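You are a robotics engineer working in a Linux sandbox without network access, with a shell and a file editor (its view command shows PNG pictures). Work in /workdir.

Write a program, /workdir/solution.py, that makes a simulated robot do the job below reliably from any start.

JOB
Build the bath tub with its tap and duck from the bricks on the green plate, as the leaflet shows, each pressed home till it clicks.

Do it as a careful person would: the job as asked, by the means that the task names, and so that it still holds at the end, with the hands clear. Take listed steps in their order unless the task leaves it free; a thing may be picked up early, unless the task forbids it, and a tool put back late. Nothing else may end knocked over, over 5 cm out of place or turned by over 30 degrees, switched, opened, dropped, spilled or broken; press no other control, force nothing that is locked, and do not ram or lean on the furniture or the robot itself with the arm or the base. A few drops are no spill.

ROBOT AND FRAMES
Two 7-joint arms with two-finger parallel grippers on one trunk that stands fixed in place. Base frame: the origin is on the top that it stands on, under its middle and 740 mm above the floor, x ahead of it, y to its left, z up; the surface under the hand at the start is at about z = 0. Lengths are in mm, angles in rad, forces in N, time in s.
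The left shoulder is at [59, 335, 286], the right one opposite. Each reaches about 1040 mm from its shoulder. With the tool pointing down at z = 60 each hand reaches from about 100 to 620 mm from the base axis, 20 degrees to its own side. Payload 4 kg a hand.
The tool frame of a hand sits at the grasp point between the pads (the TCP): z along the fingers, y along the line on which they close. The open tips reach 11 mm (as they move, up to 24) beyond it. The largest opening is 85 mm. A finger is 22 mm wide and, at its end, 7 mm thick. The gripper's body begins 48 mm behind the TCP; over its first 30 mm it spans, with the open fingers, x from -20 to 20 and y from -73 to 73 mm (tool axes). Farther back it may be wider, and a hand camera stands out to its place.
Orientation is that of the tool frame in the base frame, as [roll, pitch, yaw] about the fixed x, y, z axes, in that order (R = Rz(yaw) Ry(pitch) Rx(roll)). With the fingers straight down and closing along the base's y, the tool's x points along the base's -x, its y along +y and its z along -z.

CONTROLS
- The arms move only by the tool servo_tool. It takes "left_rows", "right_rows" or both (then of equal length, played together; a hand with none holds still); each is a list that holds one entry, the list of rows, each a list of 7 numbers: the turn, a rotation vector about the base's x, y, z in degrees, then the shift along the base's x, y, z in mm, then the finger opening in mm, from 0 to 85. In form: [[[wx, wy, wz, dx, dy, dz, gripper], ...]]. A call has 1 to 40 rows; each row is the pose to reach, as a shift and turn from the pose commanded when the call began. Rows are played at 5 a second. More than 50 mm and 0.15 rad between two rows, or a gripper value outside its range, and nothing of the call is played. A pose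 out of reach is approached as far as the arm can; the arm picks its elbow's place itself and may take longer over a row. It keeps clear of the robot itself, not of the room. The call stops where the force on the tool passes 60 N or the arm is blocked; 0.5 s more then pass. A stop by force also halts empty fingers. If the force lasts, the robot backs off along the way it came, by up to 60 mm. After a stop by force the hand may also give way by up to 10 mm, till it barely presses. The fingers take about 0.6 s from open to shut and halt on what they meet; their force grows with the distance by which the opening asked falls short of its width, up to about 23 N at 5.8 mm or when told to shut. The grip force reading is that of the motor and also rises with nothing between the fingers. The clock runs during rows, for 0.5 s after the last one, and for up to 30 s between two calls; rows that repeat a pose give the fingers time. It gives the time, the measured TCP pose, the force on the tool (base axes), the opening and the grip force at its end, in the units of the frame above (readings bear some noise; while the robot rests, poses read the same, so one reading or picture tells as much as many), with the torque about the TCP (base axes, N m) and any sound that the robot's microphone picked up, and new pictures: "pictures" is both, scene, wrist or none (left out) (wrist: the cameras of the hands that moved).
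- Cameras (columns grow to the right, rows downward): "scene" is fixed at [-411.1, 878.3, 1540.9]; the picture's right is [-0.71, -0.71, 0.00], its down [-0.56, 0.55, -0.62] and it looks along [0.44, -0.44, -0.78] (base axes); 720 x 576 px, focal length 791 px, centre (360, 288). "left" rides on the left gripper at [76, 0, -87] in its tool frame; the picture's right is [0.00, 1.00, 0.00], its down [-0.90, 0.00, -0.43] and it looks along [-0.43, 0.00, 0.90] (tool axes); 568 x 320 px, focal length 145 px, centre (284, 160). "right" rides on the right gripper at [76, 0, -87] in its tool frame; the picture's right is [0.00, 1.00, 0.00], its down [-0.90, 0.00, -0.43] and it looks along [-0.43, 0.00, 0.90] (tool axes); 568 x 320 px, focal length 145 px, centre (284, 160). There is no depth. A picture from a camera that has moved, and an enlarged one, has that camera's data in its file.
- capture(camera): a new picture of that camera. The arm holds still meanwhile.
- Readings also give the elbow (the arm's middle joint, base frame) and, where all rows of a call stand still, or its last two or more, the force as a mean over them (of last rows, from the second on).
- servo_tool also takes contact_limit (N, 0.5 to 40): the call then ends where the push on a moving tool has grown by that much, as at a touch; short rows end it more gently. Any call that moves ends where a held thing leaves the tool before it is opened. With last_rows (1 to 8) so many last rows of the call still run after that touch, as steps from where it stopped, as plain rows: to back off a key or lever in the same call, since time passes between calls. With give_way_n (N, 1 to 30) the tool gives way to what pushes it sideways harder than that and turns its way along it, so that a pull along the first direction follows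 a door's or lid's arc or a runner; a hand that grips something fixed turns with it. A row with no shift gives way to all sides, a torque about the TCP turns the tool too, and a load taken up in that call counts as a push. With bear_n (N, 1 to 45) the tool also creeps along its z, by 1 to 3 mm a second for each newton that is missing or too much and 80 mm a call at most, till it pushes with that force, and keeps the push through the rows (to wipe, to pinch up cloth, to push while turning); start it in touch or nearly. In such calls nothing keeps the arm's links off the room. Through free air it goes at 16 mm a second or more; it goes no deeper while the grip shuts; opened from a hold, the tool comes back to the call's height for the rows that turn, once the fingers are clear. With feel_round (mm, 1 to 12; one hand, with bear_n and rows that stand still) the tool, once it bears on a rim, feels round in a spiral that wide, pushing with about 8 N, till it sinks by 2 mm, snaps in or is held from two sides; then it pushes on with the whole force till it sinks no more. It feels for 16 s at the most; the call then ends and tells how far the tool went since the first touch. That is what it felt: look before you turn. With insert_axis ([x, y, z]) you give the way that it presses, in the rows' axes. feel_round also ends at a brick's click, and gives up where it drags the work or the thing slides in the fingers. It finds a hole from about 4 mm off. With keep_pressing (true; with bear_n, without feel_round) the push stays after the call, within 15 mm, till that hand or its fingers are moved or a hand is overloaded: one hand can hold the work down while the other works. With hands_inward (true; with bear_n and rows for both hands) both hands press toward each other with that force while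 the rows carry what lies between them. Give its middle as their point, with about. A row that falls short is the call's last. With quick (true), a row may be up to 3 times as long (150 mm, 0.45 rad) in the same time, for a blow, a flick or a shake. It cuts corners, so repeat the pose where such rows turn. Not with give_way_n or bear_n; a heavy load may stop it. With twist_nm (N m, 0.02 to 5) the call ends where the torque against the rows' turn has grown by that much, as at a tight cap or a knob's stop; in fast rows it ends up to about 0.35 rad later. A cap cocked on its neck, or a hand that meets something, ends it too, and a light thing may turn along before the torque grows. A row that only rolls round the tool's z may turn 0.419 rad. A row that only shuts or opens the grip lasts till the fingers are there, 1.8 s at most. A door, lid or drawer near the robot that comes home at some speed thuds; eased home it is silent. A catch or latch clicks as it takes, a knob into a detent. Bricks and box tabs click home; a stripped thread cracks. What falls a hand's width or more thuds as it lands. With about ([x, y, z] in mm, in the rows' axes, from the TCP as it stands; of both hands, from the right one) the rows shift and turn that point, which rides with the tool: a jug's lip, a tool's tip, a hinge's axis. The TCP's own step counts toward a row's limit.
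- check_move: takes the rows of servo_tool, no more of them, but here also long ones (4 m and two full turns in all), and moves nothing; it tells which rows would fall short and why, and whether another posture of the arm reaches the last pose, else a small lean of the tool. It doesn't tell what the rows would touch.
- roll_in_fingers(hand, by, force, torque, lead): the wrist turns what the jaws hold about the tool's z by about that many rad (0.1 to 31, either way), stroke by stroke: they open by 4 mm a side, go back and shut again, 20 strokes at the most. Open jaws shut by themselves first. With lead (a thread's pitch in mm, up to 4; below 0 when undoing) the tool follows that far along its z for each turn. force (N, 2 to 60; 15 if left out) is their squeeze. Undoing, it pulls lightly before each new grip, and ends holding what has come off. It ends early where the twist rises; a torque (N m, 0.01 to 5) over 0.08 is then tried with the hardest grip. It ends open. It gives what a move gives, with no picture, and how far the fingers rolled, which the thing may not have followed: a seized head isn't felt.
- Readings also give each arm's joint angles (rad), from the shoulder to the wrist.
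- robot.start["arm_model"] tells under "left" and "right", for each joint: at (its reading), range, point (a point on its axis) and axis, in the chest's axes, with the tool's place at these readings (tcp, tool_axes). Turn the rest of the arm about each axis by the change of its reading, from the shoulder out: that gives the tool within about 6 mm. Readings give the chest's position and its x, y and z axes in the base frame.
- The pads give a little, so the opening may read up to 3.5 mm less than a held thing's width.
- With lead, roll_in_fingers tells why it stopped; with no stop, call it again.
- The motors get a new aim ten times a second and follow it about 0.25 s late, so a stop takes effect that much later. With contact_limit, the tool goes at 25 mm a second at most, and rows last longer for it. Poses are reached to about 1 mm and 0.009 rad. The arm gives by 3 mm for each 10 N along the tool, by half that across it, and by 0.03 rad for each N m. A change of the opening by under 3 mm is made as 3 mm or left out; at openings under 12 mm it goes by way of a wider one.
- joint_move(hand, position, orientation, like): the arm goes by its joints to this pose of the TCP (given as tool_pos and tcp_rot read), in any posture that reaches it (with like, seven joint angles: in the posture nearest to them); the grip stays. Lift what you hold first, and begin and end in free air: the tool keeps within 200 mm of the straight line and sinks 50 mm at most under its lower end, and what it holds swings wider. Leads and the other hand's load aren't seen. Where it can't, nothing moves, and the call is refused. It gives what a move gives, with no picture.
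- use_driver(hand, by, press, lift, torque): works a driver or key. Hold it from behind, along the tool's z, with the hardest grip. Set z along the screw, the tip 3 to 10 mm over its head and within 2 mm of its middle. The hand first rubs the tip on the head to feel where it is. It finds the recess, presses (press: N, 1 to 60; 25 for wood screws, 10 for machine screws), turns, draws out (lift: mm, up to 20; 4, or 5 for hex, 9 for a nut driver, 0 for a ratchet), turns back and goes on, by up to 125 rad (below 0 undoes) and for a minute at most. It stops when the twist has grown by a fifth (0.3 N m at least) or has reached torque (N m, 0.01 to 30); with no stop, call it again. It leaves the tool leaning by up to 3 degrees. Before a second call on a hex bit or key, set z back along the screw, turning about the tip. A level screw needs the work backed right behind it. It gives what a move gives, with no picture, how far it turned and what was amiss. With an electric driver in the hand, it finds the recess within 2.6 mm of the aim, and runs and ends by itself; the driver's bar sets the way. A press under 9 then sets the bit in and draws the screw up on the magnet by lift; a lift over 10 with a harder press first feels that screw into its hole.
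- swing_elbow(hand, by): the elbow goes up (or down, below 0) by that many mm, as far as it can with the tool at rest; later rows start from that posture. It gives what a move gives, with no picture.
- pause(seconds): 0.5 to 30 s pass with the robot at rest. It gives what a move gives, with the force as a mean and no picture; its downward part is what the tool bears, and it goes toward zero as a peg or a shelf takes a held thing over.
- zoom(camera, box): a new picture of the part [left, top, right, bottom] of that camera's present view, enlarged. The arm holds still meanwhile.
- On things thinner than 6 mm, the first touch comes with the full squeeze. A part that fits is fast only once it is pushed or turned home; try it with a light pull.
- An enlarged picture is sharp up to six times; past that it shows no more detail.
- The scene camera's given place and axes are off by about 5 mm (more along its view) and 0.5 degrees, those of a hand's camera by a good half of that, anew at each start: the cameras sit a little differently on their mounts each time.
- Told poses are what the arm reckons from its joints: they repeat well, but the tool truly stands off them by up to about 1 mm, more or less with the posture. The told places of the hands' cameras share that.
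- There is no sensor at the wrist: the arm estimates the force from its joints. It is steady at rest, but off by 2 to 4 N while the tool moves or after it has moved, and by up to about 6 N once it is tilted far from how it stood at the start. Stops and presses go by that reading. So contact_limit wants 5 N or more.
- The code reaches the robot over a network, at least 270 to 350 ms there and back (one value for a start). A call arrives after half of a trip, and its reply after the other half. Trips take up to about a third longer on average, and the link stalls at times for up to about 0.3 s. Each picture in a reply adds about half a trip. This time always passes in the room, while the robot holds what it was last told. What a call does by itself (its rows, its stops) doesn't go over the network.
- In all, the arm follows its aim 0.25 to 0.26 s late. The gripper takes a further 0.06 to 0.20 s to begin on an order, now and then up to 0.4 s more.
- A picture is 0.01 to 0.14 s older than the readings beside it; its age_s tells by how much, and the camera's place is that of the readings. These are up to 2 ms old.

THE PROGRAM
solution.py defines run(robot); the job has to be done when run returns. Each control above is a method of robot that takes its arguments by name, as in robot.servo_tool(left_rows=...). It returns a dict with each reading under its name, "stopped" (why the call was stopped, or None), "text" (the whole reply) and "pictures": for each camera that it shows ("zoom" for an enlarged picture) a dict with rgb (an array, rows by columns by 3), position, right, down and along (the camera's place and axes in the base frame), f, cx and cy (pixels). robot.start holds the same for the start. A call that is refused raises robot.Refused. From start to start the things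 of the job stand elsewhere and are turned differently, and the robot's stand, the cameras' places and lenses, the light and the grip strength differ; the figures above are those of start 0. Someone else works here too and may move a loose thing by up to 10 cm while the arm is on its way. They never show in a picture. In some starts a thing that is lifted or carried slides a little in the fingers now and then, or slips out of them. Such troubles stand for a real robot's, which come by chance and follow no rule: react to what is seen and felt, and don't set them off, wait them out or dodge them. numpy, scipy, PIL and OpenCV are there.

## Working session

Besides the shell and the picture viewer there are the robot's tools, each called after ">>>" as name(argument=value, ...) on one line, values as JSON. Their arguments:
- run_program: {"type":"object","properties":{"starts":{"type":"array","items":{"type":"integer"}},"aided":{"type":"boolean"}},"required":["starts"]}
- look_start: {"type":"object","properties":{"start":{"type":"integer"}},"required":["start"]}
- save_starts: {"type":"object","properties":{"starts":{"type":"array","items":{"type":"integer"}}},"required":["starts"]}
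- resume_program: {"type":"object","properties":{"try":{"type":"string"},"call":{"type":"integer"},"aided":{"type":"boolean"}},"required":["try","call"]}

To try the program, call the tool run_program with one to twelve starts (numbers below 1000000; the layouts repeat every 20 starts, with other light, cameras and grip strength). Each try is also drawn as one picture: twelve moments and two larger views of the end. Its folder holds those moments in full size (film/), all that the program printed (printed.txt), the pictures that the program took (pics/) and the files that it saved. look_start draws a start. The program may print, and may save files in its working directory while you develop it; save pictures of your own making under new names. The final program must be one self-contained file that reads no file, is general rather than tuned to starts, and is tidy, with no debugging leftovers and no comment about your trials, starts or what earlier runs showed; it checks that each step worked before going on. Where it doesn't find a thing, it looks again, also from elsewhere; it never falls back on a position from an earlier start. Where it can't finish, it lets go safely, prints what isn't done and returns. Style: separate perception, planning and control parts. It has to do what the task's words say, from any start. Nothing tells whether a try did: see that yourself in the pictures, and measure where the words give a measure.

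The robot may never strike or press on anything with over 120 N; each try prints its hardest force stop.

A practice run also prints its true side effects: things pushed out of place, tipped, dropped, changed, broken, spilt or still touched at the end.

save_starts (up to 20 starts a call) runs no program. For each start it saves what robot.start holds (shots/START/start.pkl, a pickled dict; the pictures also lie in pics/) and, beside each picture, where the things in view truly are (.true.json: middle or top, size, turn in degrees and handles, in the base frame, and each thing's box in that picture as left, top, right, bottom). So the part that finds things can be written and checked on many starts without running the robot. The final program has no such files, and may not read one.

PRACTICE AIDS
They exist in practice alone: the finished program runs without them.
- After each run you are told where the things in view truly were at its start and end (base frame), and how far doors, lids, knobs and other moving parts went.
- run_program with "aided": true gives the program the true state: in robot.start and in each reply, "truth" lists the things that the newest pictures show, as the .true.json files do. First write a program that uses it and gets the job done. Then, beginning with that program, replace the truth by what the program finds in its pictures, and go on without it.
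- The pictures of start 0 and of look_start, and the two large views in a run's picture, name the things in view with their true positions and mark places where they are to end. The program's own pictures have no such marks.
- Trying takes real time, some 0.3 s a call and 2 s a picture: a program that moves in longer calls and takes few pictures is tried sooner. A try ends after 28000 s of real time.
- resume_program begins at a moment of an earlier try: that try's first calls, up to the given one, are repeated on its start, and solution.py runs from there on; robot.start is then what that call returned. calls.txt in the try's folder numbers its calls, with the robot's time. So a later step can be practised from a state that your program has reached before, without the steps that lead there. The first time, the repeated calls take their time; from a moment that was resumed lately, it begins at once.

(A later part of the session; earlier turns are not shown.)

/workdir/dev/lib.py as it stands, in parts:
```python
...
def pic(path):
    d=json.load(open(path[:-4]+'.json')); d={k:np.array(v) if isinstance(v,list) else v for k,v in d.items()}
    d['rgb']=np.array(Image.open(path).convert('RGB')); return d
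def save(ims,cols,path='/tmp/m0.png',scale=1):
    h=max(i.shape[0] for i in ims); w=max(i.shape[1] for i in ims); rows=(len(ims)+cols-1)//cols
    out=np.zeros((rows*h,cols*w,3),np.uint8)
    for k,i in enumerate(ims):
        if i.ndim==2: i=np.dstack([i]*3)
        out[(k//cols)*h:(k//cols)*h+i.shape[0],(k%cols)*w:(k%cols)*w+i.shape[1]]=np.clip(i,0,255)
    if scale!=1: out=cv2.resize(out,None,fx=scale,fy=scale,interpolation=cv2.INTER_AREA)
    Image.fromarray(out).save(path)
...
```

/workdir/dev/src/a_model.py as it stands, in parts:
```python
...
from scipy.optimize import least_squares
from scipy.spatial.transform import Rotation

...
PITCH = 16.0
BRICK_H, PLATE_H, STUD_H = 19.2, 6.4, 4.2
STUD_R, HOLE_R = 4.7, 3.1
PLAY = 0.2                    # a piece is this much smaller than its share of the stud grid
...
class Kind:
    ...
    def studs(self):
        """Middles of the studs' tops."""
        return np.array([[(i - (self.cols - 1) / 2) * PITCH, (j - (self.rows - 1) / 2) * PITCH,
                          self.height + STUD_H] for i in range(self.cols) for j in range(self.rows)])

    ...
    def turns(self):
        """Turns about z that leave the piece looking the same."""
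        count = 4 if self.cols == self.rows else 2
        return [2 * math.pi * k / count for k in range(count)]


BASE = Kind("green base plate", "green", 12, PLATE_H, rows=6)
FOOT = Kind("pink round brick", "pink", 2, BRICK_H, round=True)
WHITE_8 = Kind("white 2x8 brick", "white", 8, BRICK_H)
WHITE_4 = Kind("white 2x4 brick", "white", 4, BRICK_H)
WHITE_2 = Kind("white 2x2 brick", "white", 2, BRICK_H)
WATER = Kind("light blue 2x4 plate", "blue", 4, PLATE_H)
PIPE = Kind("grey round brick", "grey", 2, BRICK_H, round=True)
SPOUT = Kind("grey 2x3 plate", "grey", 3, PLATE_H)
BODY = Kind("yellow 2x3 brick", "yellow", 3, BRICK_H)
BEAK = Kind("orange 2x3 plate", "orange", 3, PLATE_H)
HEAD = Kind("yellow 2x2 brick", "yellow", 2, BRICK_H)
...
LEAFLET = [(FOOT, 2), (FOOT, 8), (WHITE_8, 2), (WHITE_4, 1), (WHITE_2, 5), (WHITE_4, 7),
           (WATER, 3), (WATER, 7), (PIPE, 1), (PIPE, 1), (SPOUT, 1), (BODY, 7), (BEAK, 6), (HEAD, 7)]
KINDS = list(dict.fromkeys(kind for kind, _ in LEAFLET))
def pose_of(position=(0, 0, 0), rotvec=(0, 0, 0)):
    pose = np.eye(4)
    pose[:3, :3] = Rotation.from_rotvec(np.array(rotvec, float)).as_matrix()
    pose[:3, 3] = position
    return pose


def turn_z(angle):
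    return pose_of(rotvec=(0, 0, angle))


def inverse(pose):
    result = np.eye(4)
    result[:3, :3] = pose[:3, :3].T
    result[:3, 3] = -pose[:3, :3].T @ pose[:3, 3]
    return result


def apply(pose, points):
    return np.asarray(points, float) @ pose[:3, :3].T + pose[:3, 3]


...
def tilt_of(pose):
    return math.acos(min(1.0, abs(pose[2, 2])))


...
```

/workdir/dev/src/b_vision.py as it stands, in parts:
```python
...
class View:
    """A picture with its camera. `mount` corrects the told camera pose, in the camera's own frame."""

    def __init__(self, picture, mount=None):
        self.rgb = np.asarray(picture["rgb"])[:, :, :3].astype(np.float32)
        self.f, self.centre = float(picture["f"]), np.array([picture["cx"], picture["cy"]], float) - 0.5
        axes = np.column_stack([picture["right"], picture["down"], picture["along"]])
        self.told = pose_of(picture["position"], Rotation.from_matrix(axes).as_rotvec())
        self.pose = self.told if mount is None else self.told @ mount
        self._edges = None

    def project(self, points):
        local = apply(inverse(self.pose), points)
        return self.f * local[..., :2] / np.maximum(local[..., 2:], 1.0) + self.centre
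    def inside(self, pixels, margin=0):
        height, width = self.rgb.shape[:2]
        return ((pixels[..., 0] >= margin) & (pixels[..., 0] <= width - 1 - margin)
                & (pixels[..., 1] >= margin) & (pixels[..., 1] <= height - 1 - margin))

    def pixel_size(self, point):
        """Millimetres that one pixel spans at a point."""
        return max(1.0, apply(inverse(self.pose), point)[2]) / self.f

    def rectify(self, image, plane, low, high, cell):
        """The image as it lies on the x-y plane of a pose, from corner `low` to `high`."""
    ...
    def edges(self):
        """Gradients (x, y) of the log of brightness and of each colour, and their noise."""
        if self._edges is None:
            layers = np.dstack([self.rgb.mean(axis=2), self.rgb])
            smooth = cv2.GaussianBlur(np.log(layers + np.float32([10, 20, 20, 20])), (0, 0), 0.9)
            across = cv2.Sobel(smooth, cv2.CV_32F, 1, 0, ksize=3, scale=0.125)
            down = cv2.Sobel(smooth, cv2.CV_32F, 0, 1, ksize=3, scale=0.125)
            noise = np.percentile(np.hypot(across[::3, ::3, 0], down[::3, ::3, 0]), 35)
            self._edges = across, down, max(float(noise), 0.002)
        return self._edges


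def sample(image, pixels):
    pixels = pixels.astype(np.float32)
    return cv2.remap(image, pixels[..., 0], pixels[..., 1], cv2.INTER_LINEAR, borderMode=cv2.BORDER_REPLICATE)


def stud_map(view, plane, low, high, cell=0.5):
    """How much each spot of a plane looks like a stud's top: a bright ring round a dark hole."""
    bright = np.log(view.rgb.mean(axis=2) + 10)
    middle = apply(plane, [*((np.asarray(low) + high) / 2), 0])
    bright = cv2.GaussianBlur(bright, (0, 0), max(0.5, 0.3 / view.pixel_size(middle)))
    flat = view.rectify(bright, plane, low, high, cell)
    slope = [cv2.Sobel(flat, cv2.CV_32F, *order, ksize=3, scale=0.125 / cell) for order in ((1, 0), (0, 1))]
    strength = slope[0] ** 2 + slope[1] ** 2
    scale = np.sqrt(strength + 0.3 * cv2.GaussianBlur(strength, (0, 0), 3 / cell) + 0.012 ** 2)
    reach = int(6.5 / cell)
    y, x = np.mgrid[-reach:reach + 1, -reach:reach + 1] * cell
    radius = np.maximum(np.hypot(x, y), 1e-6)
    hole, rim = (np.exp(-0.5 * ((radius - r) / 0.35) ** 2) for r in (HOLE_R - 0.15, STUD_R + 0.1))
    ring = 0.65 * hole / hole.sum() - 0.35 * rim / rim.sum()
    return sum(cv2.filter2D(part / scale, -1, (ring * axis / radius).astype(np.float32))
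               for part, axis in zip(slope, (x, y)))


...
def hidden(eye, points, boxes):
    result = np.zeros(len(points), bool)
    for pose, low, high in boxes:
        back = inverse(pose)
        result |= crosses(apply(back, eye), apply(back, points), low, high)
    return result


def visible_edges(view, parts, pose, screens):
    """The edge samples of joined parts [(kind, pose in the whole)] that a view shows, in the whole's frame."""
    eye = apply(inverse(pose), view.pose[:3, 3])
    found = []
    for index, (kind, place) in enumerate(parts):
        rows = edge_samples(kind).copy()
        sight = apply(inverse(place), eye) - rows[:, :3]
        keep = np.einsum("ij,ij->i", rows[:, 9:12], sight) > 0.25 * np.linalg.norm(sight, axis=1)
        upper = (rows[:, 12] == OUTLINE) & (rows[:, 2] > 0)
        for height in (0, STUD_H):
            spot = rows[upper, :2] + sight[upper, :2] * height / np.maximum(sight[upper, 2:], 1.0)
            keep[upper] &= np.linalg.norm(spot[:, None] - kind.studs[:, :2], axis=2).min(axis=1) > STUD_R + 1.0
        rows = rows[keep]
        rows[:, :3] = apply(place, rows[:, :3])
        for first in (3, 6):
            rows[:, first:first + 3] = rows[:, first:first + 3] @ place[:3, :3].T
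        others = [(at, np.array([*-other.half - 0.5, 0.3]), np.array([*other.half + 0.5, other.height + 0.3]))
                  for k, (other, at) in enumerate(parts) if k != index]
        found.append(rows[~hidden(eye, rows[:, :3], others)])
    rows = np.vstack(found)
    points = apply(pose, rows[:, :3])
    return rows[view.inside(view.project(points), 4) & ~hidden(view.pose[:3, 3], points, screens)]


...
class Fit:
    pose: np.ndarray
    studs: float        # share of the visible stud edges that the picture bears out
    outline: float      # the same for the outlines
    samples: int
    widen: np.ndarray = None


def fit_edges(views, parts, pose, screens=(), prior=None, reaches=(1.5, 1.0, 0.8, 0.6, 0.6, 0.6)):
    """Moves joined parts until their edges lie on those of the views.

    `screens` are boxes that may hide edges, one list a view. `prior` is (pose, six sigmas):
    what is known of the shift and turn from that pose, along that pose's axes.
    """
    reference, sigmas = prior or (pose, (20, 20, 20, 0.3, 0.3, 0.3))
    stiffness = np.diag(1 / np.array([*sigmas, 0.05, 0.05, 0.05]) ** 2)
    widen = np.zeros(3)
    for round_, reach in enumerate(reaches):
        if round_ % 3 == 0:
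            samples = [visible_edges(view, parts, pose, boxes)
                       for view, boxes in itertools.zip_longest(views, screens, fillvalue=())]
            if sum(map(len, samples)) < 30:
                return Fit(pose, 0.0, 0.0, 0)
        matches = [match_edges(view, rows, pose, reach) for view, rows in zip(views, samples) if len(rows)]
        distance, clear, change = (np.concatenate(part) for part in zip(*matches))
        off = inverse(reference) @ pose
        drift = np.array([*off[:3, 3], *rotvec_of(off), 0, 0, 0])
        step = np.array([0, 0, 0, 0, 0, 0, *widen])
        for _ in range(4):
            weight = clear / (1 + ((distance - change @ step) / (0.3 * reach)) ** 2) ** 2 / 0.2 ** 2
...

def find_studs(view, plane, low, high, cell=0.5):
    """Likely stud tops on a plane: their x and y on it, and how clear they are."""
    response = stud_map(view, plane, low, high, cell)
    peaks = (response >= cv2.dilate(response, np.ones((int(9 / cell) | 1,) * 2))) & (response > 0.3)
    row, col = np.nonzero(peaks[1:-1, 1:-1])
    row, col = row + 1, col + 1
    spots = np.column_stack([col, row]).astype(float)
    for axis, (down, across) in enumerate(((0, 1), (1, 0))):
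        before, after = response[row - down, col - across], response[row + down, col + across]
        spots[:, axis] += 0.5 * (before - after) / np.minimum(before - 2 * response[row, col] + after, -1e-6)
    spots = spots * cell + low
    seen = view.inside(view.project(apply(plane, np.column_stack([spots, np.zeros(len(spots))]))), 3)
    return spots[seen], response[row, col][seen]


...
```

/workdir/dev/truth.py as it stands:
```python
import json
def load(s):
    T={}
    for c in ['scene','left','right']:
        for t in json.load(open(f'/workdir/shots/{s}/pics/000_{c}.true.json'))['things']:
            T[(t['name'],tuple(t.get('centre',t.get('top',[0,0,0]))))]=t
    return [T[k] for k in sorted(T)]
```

```bash
cd /workdir; python3 - <<'E'
import re
p='dev/src/a_model.py'; s=open(p).read()
s=s.replace("19.2, 6.4, 4.2","19.2, 6.4, 4.35").replace("4.7, 3.1","4.67, 2.92")
s=s.rstrip('\n')+'''


def stack_leaflet():
    """Each piece of the leaflet with its pose on the base plate."""
    level = np.full(BASE.cols, BASE.height)
    parts = []
    for kind, first in LEAFLET:
        foot = level[first:first + kind.cols].max()
        level[first:first + kind.cols] = foot + kind.height
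        parts.append((kind, pose_of(((first + (kind.cols - BASE.cols) / 2) * PITCH, 0, foot))))
    return parts


MODEL = stack_leaflet()


def work_parts(built):
    """The base plate with the first `built` pieces on it."""
    return [(BASE, np.eye(4)), *MODEL[:built]]


def corners_of(kind, pose):
    return apply(pose, list(itertools.product(*zip([*-kind.half, 0], [*kind.half, kind.height + STUD_H]))))


@dataclass(eq=False)
class Piece:
    """A piece as it was seen."""
    kind: Kind
    pose: np.ndarray
    score: float = 1.0

    @property
    def middle(self):
        return apply(self.pose, [0, 0, self.kind.height / 2])


'''
open(p,'w').write(s)

p='dev/src/b_vision.py'; s=open(p).read()
s=s[:s.index("def find_studs(")]
s=s.replace('''    def __init__(self, picture, mount=None):
''','''    def __init__(self, picture, mount=None, screens=()):
''').replace('''        self._edges = None

    def project''','''        self.screens = list(screens)
        self._edges = None

    def project''').replace('''"""A picture with its camera. `mount` corrects the told camera pose, in the camera's own frame."""''','''"""A picture with its camera.

    `mount` corrects the told camera pose, in the camera's own frame. `screens` are boxes
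    known to stand in the way, such as the fingers.
    """''')
s=s.replace('''    def pixel_size(self, point):''','''    def shows(self, points, margin=4):
        return self.inside(self.project(points), margin) & ~hidden(self.pose[:3, 3], points, self.screens)

    def pixel_size(self, point):''')
s=s.replace('''"""Gradients (x, y) of the log of brightness and of each colour, and their noise."""''','''"""Gradients (x, y) of the brightness and of each colour, relative to the local level, and their noise."""''')
s=s.replace('''            layers = np.dstack([self.rgb.mean(axis=2), self.rgb])
            smooth = cv2.GaussianBlur(np.log(layers + np.float32([10, 20, 20, 20])), (0, 0), 0.9)
            across = cv2.Sobel(smooth, cv2.CV_32F, 1, 0, ksize=3, scale=0.125)
            down = cv2.Sobel(smooth, cv2.CV_32F, 0, 1, ksize=3, scale=0.125)
''','''            layers = np.dstack([self.rgb.mean(axis=2), self.rgb]) + np.float32([10, 20, 20, 20])
            smooth, level = cv2.GaussianBlur(layers, (0, 0), 0.9), cv2.GaussianBlur(layers, (0, 0), 9)
            across = cv2.Sobel(smooth, cv2.CV_32F, 1, 0, ksize=3, scale=0.125) / level
            down = cv2.Sobel(smooth, cv2.CV_32F, 0, 1, ksize=3, scale=0.125) / level
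''')
s=s.replace("(HOLE_R - 0.15, STUD_R + 0.1)","(HOLE_R, STUD_R + 0.1)")
s=s.replace("def visible_edges(view, parts, pose, screens):","def visible_edges(view, parts, pose):")
s=s.replace('''    points = apply(pose, rows[:, :3])
    return rows[view.inside(view.project(points), 4) & ~hidden(view.pose[:3, 3], points, screens)]''','''    return rows[view.shows(apply(pose, rows[:, :3]))]''')
s=s.replace("def fit_edges(views, parts, pose, screens=(), prior=None,","def fit_edges(views, parts, pose, prior=None,")
s=s.replace('''    `screens` are boxes that may hide edges, one list a view. `prior` is (pose, six sigmas):
    what is known of the shift and turn from that pose, along that pose's axes.''','''    `prior` is (pose, six sigmas): what is known of the shift and turn from that pose, in its axes.
    The three sorts of edge may each lie a little wide or narrow, as light and blur have it.''')
s=s.replace('''            samples = [visible_edges(view, parts, pose, boxes)
                       for view, boxes in itertools.zip_longest(views, screens, fillvalue=())]
''','''            samples = [visible_edges(view, parts, pose) for view in views]
''')
s=s.replace('''    widen: np.ndarray = None
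''','''    widen: np.ndarray = None

    @property
    def score(self):
        return (self.studs + self.outline) / 2

    @property
    def good(self):
        return self.studs > 0.38 and self.outline > 0.25
''')
s+='''def find_studs(views, plane, low, high, cell=0.5):
    """Likely stud tops on a plane, in views from one place: their x and y on it, and how clear they are."""
    found = []
    for view in views:
        grid = np.array([[x, y, 0] for x in np.linspace(low[0], high[0], 41) for y in np.linspace(low[1], high[1], 41)])
        covered = grid[view.inside(view.project(apply(plane, grid))), :2]
        if not len(covered):
            continue
        slack = (np.asarray(high) - low) / 40
        first, last = np.maximum(covered.min(axis=0) - slack, low), np.minimum(covered.max(axis=0) + slack, high)
        response = stud_map(view, plane, first, last, cell)
        peaks = (response >= cv2.dilate(response, np.ones((int(9 / cell) | 1,) * 2))) & (response > 0.3)
        row, col = (index + 1 for index in np.nonzero(peaks[1:-1, 1:-1]))
        spots = np.column_stack([col, row]).astype(float)
        for axis, (down, across) in enumerate(((0, 1), (1, 0))):
            before, after = response[row - down, col - across], response[row + down, col + across]
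            spots[:, axis] += 0.5 * (before - after) / np.minimum(before - 2 * response[row, col] + after, -1e-6)
        spots = spots * cell + first
        seen = view.shows(apply(plane, np.column_stack([spots, np.zeros(len(spots))])), margin=6)
        found += list(np.column_stack([spots, response[row, col]])[seen])
    found = np.array(sorted(found, key=lambda stud: -stud[2])).reshape(-1, 3)
    twice = [second for _, second in KDTree(found[:, :2]).query_pairs(4.0)]
    found = np.delete(found, twice, axis=0)
    return found[:, :2], found[:, 2]


def stud_lattices(spots, clarity):
    """Groups studs into grids. Gives for each a map from (column, row) to the stud's index."""
    free = np.ones(len(spots), bool)
    groups = []
    for seed in np.argsort(-clarity):
        if not free[seed] or clarity[seed] < 0.45:
            continue
        offset = spots - spots[seed]
        length = np.linalg.norm(offset, axis=1)
        near = np.nonzero(free & (np.abs(length / PITCH - 1) < 0.3))[0]
        best, best_value = None, 1.7
        for a, b in itertools.permutations(near, 2):
            area = offset[a, 0] * offset[b, 1] - offset[a, 1] * offset[b, 0]
            if area < 0.93 * length[a] * length[b] or abs(length[a] / length[b] - 1) > 0.33:
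                continue
            miss = np.linalg.norm(offset - offset[a] - offset[b], axis=1)
            c = miss.argmin()
            value = clarity[[seed, a, b, c]].sum() - 0.15 * miss[c]
            if miss[c] < 1.5 and free[c] and value > best_value:
                best, best_value = {(0, 0): seed, (1, 0): a, (0, 1): b, (1, 1): c}, value
        if best:
            grow_lattice(best, spots, clarity, free)
            free[list(best.values())] = False
            groups.append(best)
    return groups


def grow_lattice(cells, spots, clarity, free):
    """Adds the studs that continue a grid, each foretold from the known studs nearest to it."""
    tried = set(cells)
    while True:
        border = {(i + di, j + dj) for i, j in cells for di, dj in ((1, 0), (-1, 0), (0, 1), (0, -1))} - tried
        if not border:
            return
        tried |= border
        known = np.array([[i, j, 1.0] for i, j in cells])
        places = spots[list(cells.values())]
        for cell in border:
            weight = 1 / (1 + np.linalg.norm(known[:, :2] - cell, axis=1, keepdims=True) ** 2)
            guess = np.array([*cell, 1]) @ np.linalg.lstsq(known * weight, places * weight, rcond=None)[0]
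            miss = np.linalg.norm(spots - guess, axis=1)
            index = miss.argmin()
            if miss[index] < 1.4 and free[index] and clarity[index] > 0.4:
                cells[cell] = index


def lattice_windows(cells, kind):
    """The ways in which a kind's studs can cover a grid, as (points on the piece, stud indices)."""
    grid, index = np.array(list(cells)), np.array(list(cells.values()))
    size = np.array([kind.cols, kind.rows])
    ways = []
    for turned in ([grid] if kind.cols == kind.rows else [grid, grid[:, ::-1] * [1, -1]]):
        for corner in itertools.product(*(range(low - n + 1, high + 1)
                                          for low, high, n in zip(turned.min(axis=0), turned.max(axis=0), size))):
            within = np.all((turned >= corner) & (turned < corner + size), axis=1)
            if within.sum() >= max(4, len(grid) - 1 - len(grid) // 12):
                flat = (turned[within] - corner - (size - 1) / 2) * PITCH
                ways.append((np.column_stack([flat, np.full(len(flat), kind.height + STUD_H)]), index[within]))
    return ways


def pose_from_studs(view, model, seen, ground, sigmas, tilt=(0, 0)):
    """The pose that puts model points on the sight lines to `seen`, about upright on the plane `ground`."""
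    eye, local = apply(inverse(ground), view.pose[:3, 3]), apply(inverse(ground), seen)
    flat = eye + (local - eye) * ((model[0, 2] - eye[2]) / (local[:, 2:] - eye[2]))
    a, b = (points[:, 0] + 1j * points[:, 1] for points in (model, flat))
    yaw = np.angle(np.vdot(a - a.mean(), b - b.mean()))
    middle = b.mean() - a.mean() * np.exp(1j * yaw)
    guess = ground @ pose_of((middle.real, middle.imag, 0), (0, 0, yaw)) @ pose_of(rotvec=(*tilt, 0))
    pixels, size = view.project(seen), view.pixel_size(guess[:3, 3])

    def misfit(step):
        moved = apply(guess @ pose_of(step[:3], step[3:]), model)
        return np.concatenate([(view.project(moved) - pixels).ravel() * size / 0.15, step / sigmas])

    step = least_squares(misfit, np.zeros(6), loss="soft_l1", max_nfev=20).x
    return guess @ pose_of(step[:3], step[3:])


HUES = {"orange": (0, 30), "yellow": (24, 60), "green": (100, 175), "blue": (185, 235), "pink": (305, 358)}


def colours_at(views, points):
    """The colour names that fit the surroundings of some points. Glare is left out where it can be."""
    round_about = np.array([[x, y, 0] for x in range(-5, 6, 2) for y in range(-5, 6, 2)])
    points = (points[:, None] + round_about).reshape(-1, 3)
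    colours = np.vstack([sample(view.rgb, view.project(points)[:, None])[view.inside(view.project(points)), 0]
                         for view in views])
    vivid = np.ptp(colours, axis=1) / (colours.max(axis=1) + 25)
    colour = colours[vivid >= np.percentile(vivid, 65)].mean(axis=0)
    hue, saturation, _ = cv2.cvtColor(colour[None, None].astype(np.float32) / 255, cv2.COLOR_RGB2HSV)[0, 0]
    warm = hue < 70
    names = {name for name, (low, high) in HUES.items() if low <= hue <= high and saturation > (0.45 if warm else 0.22)}
    if saturation < (0.42 if warm else 0.3):
        names |= {"white", "grey"}
    return names


def identify(views, ground, low, high, kinds=KINDS, rise=4.0):
    """The upright pieces that stand within about `rise` of the plane `ground`, between two corners on it."""
    plane = ground @ pose_of((0, 0, np.mean([kind.height for kind in kinds]) + STUD_H))
    spots, clarity = find_studs(views, plane, low, high)
    tops = apply(plane, np.column_stack([spots, np.zeros(len(spots))]))
    sigmas = np.array([20, 20, rise, 0.15, 0.15, 0.3])
    pieces = []
    for cells in stud_lattices(spots, clarity):
        names = colours_at(views, tops[list(cells.values())])
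        middle = tops[list(cells.values())].mean(axis=0)
        near = [view for view in views if view.inside(view.project(middle), -70 / view.pixel_size(middle))]
        trials = [(kind, model, tops[index]) for kind in kinds if kind.colour in names
                  and len(cells) > kind.cols for model, index in lattice_windows(cells, kind)]
        best = None
        for tilts in ([(0, 0)], [(0.25, 0), (-0.25, 0), (0, 0.25), (0, -0.25)]):
            for (kind, model, seen), tilt in itertools.product(trials, tilts):
                pose = pose_from_studs(near[0], model, seen, ground, sigmas, tilt)
                fit = fit_edges(near, [(kind, np.eye(4))], pose, (pose, sigmas))
                if fit.good and (best is None or fit.score > best.score):
                    best = Piece(kind, fit.pose, fit.score)
            if best and best.score > 0.62:
                break
        if best:
            pieces.append(best)
    return pieces


def fit_work(views, built, pose, reach=2.0):
    """The base plate with what is built on it, fitted from a pose that is nearly right."""
    prior = pose, (10, 10, 5, 0.05, 0.05, 0.1)
    return fit_edges(views, work_parts(built), pose, prior, (reach, (reach + 1) / 2, 1.0, 0.7, 0.6, 0.6))


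def best_stud_offset(views, built, fit):
    """Guards a fit of the work against being off by whole studs."""
    def worth(pose):
        return fit_edges(views, work_parts(built), pose, (pose, (0.05,) * 3 + (0.001,) * 3), (0.6,)).score

    for _ in range(BASE.cols):
        others = [fit.pose @ pose_of((i * PITCH, j * PITCH, 0)) for i, j in ((1, 0), (-1, 0), (0, 1), (0, -1))]
        best = max(others, key=worth)
        if worth(best) <= worth(fit.pose) + 0.02:
            break
        fit = fit_work(views, built, best, 1.0)
    return fit


def find_work(views, built, low, high):
    """Seeks the base plate, with what is built on it, anywhere between two corners on the table."""
    ground = pose_of((0, 0, 4))
    plane = ground @ pose_of((0, 0, BASE.height + STUD_H))
    spots, clarity = find_studs(views, plane, low, high)
    tops = apply(plane, np.column_stack([spots, np.zeros(len(spots))]))
    green = [cells for cells in stud_lattices(spots, clarity)
             if len(cells) >= 6 and "green" in colours_at(views, tops[list(cells.values())])]
    if not green:
        return None
    sigmas, nearest = np.array([20, 20, 4, 0.05, 0.05, 0.3]), KDTree(views[0].project(tops))
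    guesses = [pose_from_studs(views[0], model, tops[index], ground, sigmas)
               for model, index in lattice_windows(max(green, key=len), BASE)]

    def studs_met(pose):
        miss = nearest.query(views[0].project(apply(pose, BASE.studs)))[0] * views[0].pixel_size(pose[:3, 3])
        return np.sum(miss < 2.0)

    fits = [fit_work(views, built, pose @ turn_z(turn))
            for pose in sorted(guesses, key=studs_met)[-4:] for turn in BASE.turns[:2 if built else 1]]
    fits = [fit for fit in fits if fit.good]
    return best_stud_offset(views, built, max(fits, key=lambda fit: fit.score)) if fits else None


AREA_LOW, AREA_HIGH, CELL = np.array([-100.0, -800.0]), np.array([800.0, 800.0]), 2.0


def cells_of(points):
    return (np.asarray(points)[..., :2] - AREA_LOW) / CELL


def fill(grid, points, value, grow=0.0):
    """Raises a grid of the table to `value` within the hull of some points, grown by `grow`."""
    ring = grow * np.array([[math.cos(a), math.sin(a)] for a in np.arange(8) * math.pi / 4])
    hull = cv2.convexHull(np.round(cells_of(np.asarray(points)[:, None, :2] + ring).reshape(-1, 2) * 8).astype(np.int32))
    np.maximum(grid, cv2.fillConvexPoly(np.zeros_like(grid), hull, float(value), shift=3), out=grid)


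def table_grid():
    return np.zeros(tuple(np.ceil((AREA_HIGH - AREA_LOW) / CELL).astype(int)[::-1] + 1), np.float32)


def table_layers(views, height, covers):
    """Masks of the table, seen from above: where views show the board, bare wood, or anything at all."""
    rows, cols = np.indices(table_grid().shape)
    points = np.column_stack([cols.ravel() * CELL + AREA_LOW[0], rows.ravel() * CELL + AREA_LOW[1], np.full(cols.size, height)])
    board, wood, seen = table_grid(), table_grid(), table_grid()
    for view in views:
        flat = view.rectify(cv2.GaussianBlur(view.rgb, (0, 0), 0.6), pose_of((0, 0, height)), AREA_LOW, AREA_HIGH, CELL)
        red, green, blue = cv2.split(flat)
        covered = table_grid()
        eye = view.pose[:3, 3]
        for corners in covers:
            fill(covered, eye + (corners - eye) * ((height - eye[2]) / (corners[:, 2:] - eye[2])), 1, grow=5)
        clear = view.shows(points, 1).reshape(rows.shape) & (covered == 0)
        weight = clear / (1 + (np.linalg.norm(points - eye, axis=1).reshape(rows.shape) / eye[2]) ** 6)
        board += weight * np.clip((blue - 0.5 * (red + green)) / (red + green + blue + 20) * 12 + 0.5, 0, 1)
        wood += weight * ((red > green) & (green > blue) & (blue < 0.8 * red) & (blue > 0.25 * red))
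        seen += weight
    return board / np.maximum(seen, 1e-9), wood / np.maximum(seen, 1e-9), seen > 0


def find_board(board, seen, near):
    """The corners of the play board that lies round the point `near`, or None."""
    count, labels = cv2.connectedComponents(cv2.morphologyEx((board > 0.5).astype(np.uint8), cv2.MORPH_OPEN, np.ones((5, 5))))
    about = table_grid()
    fill(about, [near], 1, grow=220)
    shares = np.bincount(labels[about > 0], minlength=count)
    shares[0] = 0
    if shares.max() * CELL ** 2 < 10000:
        return None
    mask = (labels == shares.argmax()).astype(np.uint8)
    centre, size, angle = cv2.minAreaRect(cv2.findNonZero(mask))
    outside = cv2.dilate((seen & (mask == 0)).astype(np.uint8), np.ones((3, 3)))
    border = cv2.findNonZero(mask & outside)[:, 0] - np.array(centre)

    def gaps(shape):
        local = apply(turn_z(-shape[0]), np.column_stack([border, np.zeros(len(border))]))[:, :2] - shape[1:3]
        return (np.abs(local) - shape[3:]).max(axis=1)

    shape = least_squares(gaps, [math.radians(angle), 0, 0, size[0] / 2, size[1] / 2], loss="cauchy", f_scale=0.7).x
    corners = [[*(shape[1:3] + (shape[3:] + 0.5) * sign), 0] for sign in ((1, 1), (1, -1), (-1, -1), (-1, 1))]
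    return (apply(turn_z(shape[0]), corners)[:, :2] + centre) * CELL + AREA_LOW


def backdrop_heights(wood, seen, start):
    """A bound on the height of what stands on the table beyond x = `start`, such as the leaflet."""
    first = int(cells_of([start, 0])[0])
    strange = cv2.morphologyEx((seen & (wood < 0.4)).astype(np.uint8), cv2.MORPH_OPEN, np.ones((7, 7)))
    strange[:, :first] = 0
    strange = cv2.dilate(strange, np.ones((21, 3)))
    depth = np.cumsum(np.maximum.accumulate(strange, axis=1), axis=1) * CELL
    return np.minimum(np.where(depth > 0, 10 + 2 * depth, 0), 275).astype(np.float32)


'''
open(p,'w').write(s)
p='dev/src/a_model.py'; s=open(p).read()
s=s.replace("from scipy.spatial.transform","from scipy.spatial import KDTree\nfrom scipy.spatial.transform"); open(p,'w').write(s)
E
cat > /tmp/t.py <<'E'
exec(open('/workdir/dev/lib.py').read())
from truth import load
import time
NM={'pink round':FOOT,'white two-by-eight':WHITE_8,'white two-by-four':WHITE_4,'white two-by-two':WHITE_2,'light blue':WATER,'grey round':PIPE,'grey two':SPOUT,'yellow two-by-three':BODY,'orange':BEAK,'yellow two-by-two':HEAD}
ims=[]
for s in (1,9,15,16,18,24):
    T=[(k,t) for t in load(s%20) for n,k in NM.items() if t['name'].startswith(n)]
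    f=sorted(glob.glob(f'runs/008_start{s}/pics/*zoom.png'))
    allp=[]
    for k in (0,1):
        t0=time.time()
        V=[View(pic(x)) for x in f[k*6:k*6+6]]
        lo,hi=((40,-150),(600,680)) if k==0 else ((40,-650),(600,150))
        P=identify(V,pose_of((0,0,3)),lo,hi); t1=time.time(); W=find_work(V,0,lo,hi)
        o=[]
        for p in P:
            kk,t=min(T,key=lambda a:np.linalg.norm(np.array(a[1]['centre'])-p.middle)); d=np.linalg.norm(np.array(t['centre'][:2])-p.middle[:2])
            e=math.degrees(tilt_of(p.pose))-t['tilt']
            o.append(f"{p.kind.name[:9]}:{p.score:.2f}"+('' if kk==p.kind and d<8 else f' WRONG({kk.name},{d:.0f})')+(f' tilt{e:.0f}' if abs(e)>3 else ''))
        print(s,k,round(t1-t0,1),round(time.time()-t1,1),W and (W.pose[:3,3].round().tolist(),round(W.studs,2),round(W.outline,2)),len(P),o)
        allp+=P
        if W: work=W
    print('   missed',[(t['name'],t['centre']) for k,t in T if not any(np.linalg.norm(np.array(t['centre'])-p.middle)<12 for p in allp)])
    wide=[View(pic(x)) for x in sorted(glob.glob(f'runs/008_start{s}/pics/*.png')) if 'zoom' not in x and '000_' not in x]
    b,w,se=table_layers(wide,6,[corners_of(p.kind,p.pose) for p in allp]+[corners_of(BASE,work.pose)])
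    B=find_board(b,se,work.pose[:3,3]); print('   board',B.round().tolist())
    H=backdrop_heights(w,se,B[:,0].max()+5)
    ims.append(np.dstack([H,w*120,b*255]).transpose(1,0,2)[::-1,::-1])
save(ims,3,scale=0.6)
E
python3 /tmp/t.py
```

```text
1 0 1.9 0.5 ([411.0, 97.0, 8.0], 0.72, 0.5) 9 ['yellow 2x:0.72', 'white 2x4:0.70', 'light blu:0.69', 'pink roun:0.69', 'white 2x2:0.81', 'yellow 2x:0.69', 'light blu:0.64', 'grey roun:0.69', 'grey 2x3 :0.55']
1 1 1.0 0.4 ([407.0, 98.0, 11.0], 0.72, 0.56) 5 ['pink roun:0.75', 'grey roun:0.61', 'white 2x8:0.68', 'light blu:0.75', 'orange 2x:0.69']
   missed [('white two-by-four brick', [328.0, -274.0, 16.0])]
   board [[228.0, 459.0], [496.0, 458.0], [493.0, -259.0], [225.0, -258.0]]
9 0 1.4 0.4 ([244.0, 26.0, 0.0], 0.76, 0.57) 8 ['white 2x4:0.55 WRONG(white 2x8 brick,31)', 'pink roun:0.68', 'light blu:0.63', 'white 2x4:0.60', 'light blu:0.64', 'yellow 2x:0.66 WRONG(grey round brick,105) tilt12', 'yellow 2x:0.67', 'grey 2x3 :0.62']
9 1 1.2 0.4 ([244.0, 29.0, 7.0], 0.6, 0.53) 5 ['white 2x8:0.61', 'pink roun:0.73', 'light blu:0.63', 'orange 2x:0.61', 'grey roun:0.59']
   missed [('grey round brick', [200.0, 273.0, 18.0]), ('grey two-by-three building plate', [160.0, 376.0, 9.0]), ('white two-by-four brick', [293.0, -282.0, 18.0]), ('white two-by-two brick', [305.0, 274.0, 18.0])]
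   board [[177.0, 404.0], [443.0, 404.0], [443.0, -311.0], [177.0, -311.0]]
15 0 1.2 0.5 ([401.0, 13.0, 12.0], 0.69, 0.49) 8 ['white 2x4:0.75', 'pink roun:0.76', 'yellow 2x:0.72', 'white 2x2:0.64', 'grey roun:0.61', 'light blu:0.57', 'yellow 2x:0.71', 'grey 2x3 :0.65']
15 1 1.7 0.5 ([401.0, 16.0, 5.0], 0.58, 0.44) 6 ['pink roun:0.59', 'orange 2x:0.62', 'white 2x4:0.79', 'light blu:0.58', 'grey roun:0.46', 'yellow 2x:0.62']
   missed [('white two-by-eight brick', [367.0, -276.0, 18.0])]
   board [[232.0, 357.0], [495.0, 356.0], [493.0, -354.0], [230.0, -353.0]]
16 0 1.3 0.5 ([348.0, 18.0, 8.0], 0.71, 0.46) 8 ['white 2x4:0.70', 'white 2x2:0.70', 'pink roun:0.65', 'light blu:0.79', 'grey roun:0.56', 'yellow 2x:0.68', 'yellow 2x:0.62', 'grey 2x3 :0.73']
16 1 0.6 0.4 ([349.0, 15.0, -0.0], 0.76, 0.63) 6 ['grey roun:0.73', 'pink roun:0.79', 'white 2x8:0.81', 'white 2x4:0.81', 'orange 2x:0.71', 'light blu:0.71']
   missed []
   board [[177.0, 363.0], [442.0, 363.0], [441.0, -357.0], [176.0, -357.0]]
18 0 2.4 0.4 ([272.0, 66.0, 8.0], 0.75, 0.48) 8 ['grey roun:0.60', 'yellow 2x:0.68', 'yellow 2x:0.52', 'pink roun:0.66', 'light blu:0.51', 'grey 2x3 :0.72', 'white 2x4:0.69', 'white 2x2:0.60']
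18 1 0.6 0.5 ([271.0, 70.0, 8.0], 0.75, 0.63) 5 ['grey roun:0.69 WRONG(pink round brick,75) tilt-13', 'white 2x8:0.74', 'white 2x4:0.81', 'light blu:0.77', 'pink roun:0.68']
   missed [('orange two-by-three building plate', [275.0, -276.0, 11.0])]
   board [[492.0, 355.0], [493.0, -357.0], [227.0, -357.0], [226.0, 355.0]]
24 0 1.8 0.4 ([339.0, 49.0, 4.0], 0.72, 0.62) 8 ['grey roun:0.72', 'white 2x2:0.65', 'pink roun:0.71', 'white 2x4:0.69', 'yellow 2x:0.71', 'yellow 2x:0.60', 'light blu:0.48', 'grey 2x3 :0.66']
24 1 1.3 0.5 ([341.0, 48.0, 3.0], 0.69, 0.55) 6 ['orange 2x:0.71', 'white 2x8:0.60', 'white 2x4:0.78', 'grey roun:0.50', 'light blu:0.62', 'pink roun:0.71']
   missed []
   board [[229.0, 353.0], [491.0, 353.0], [491.0, -359.0], [229.0, -359.0]]
```

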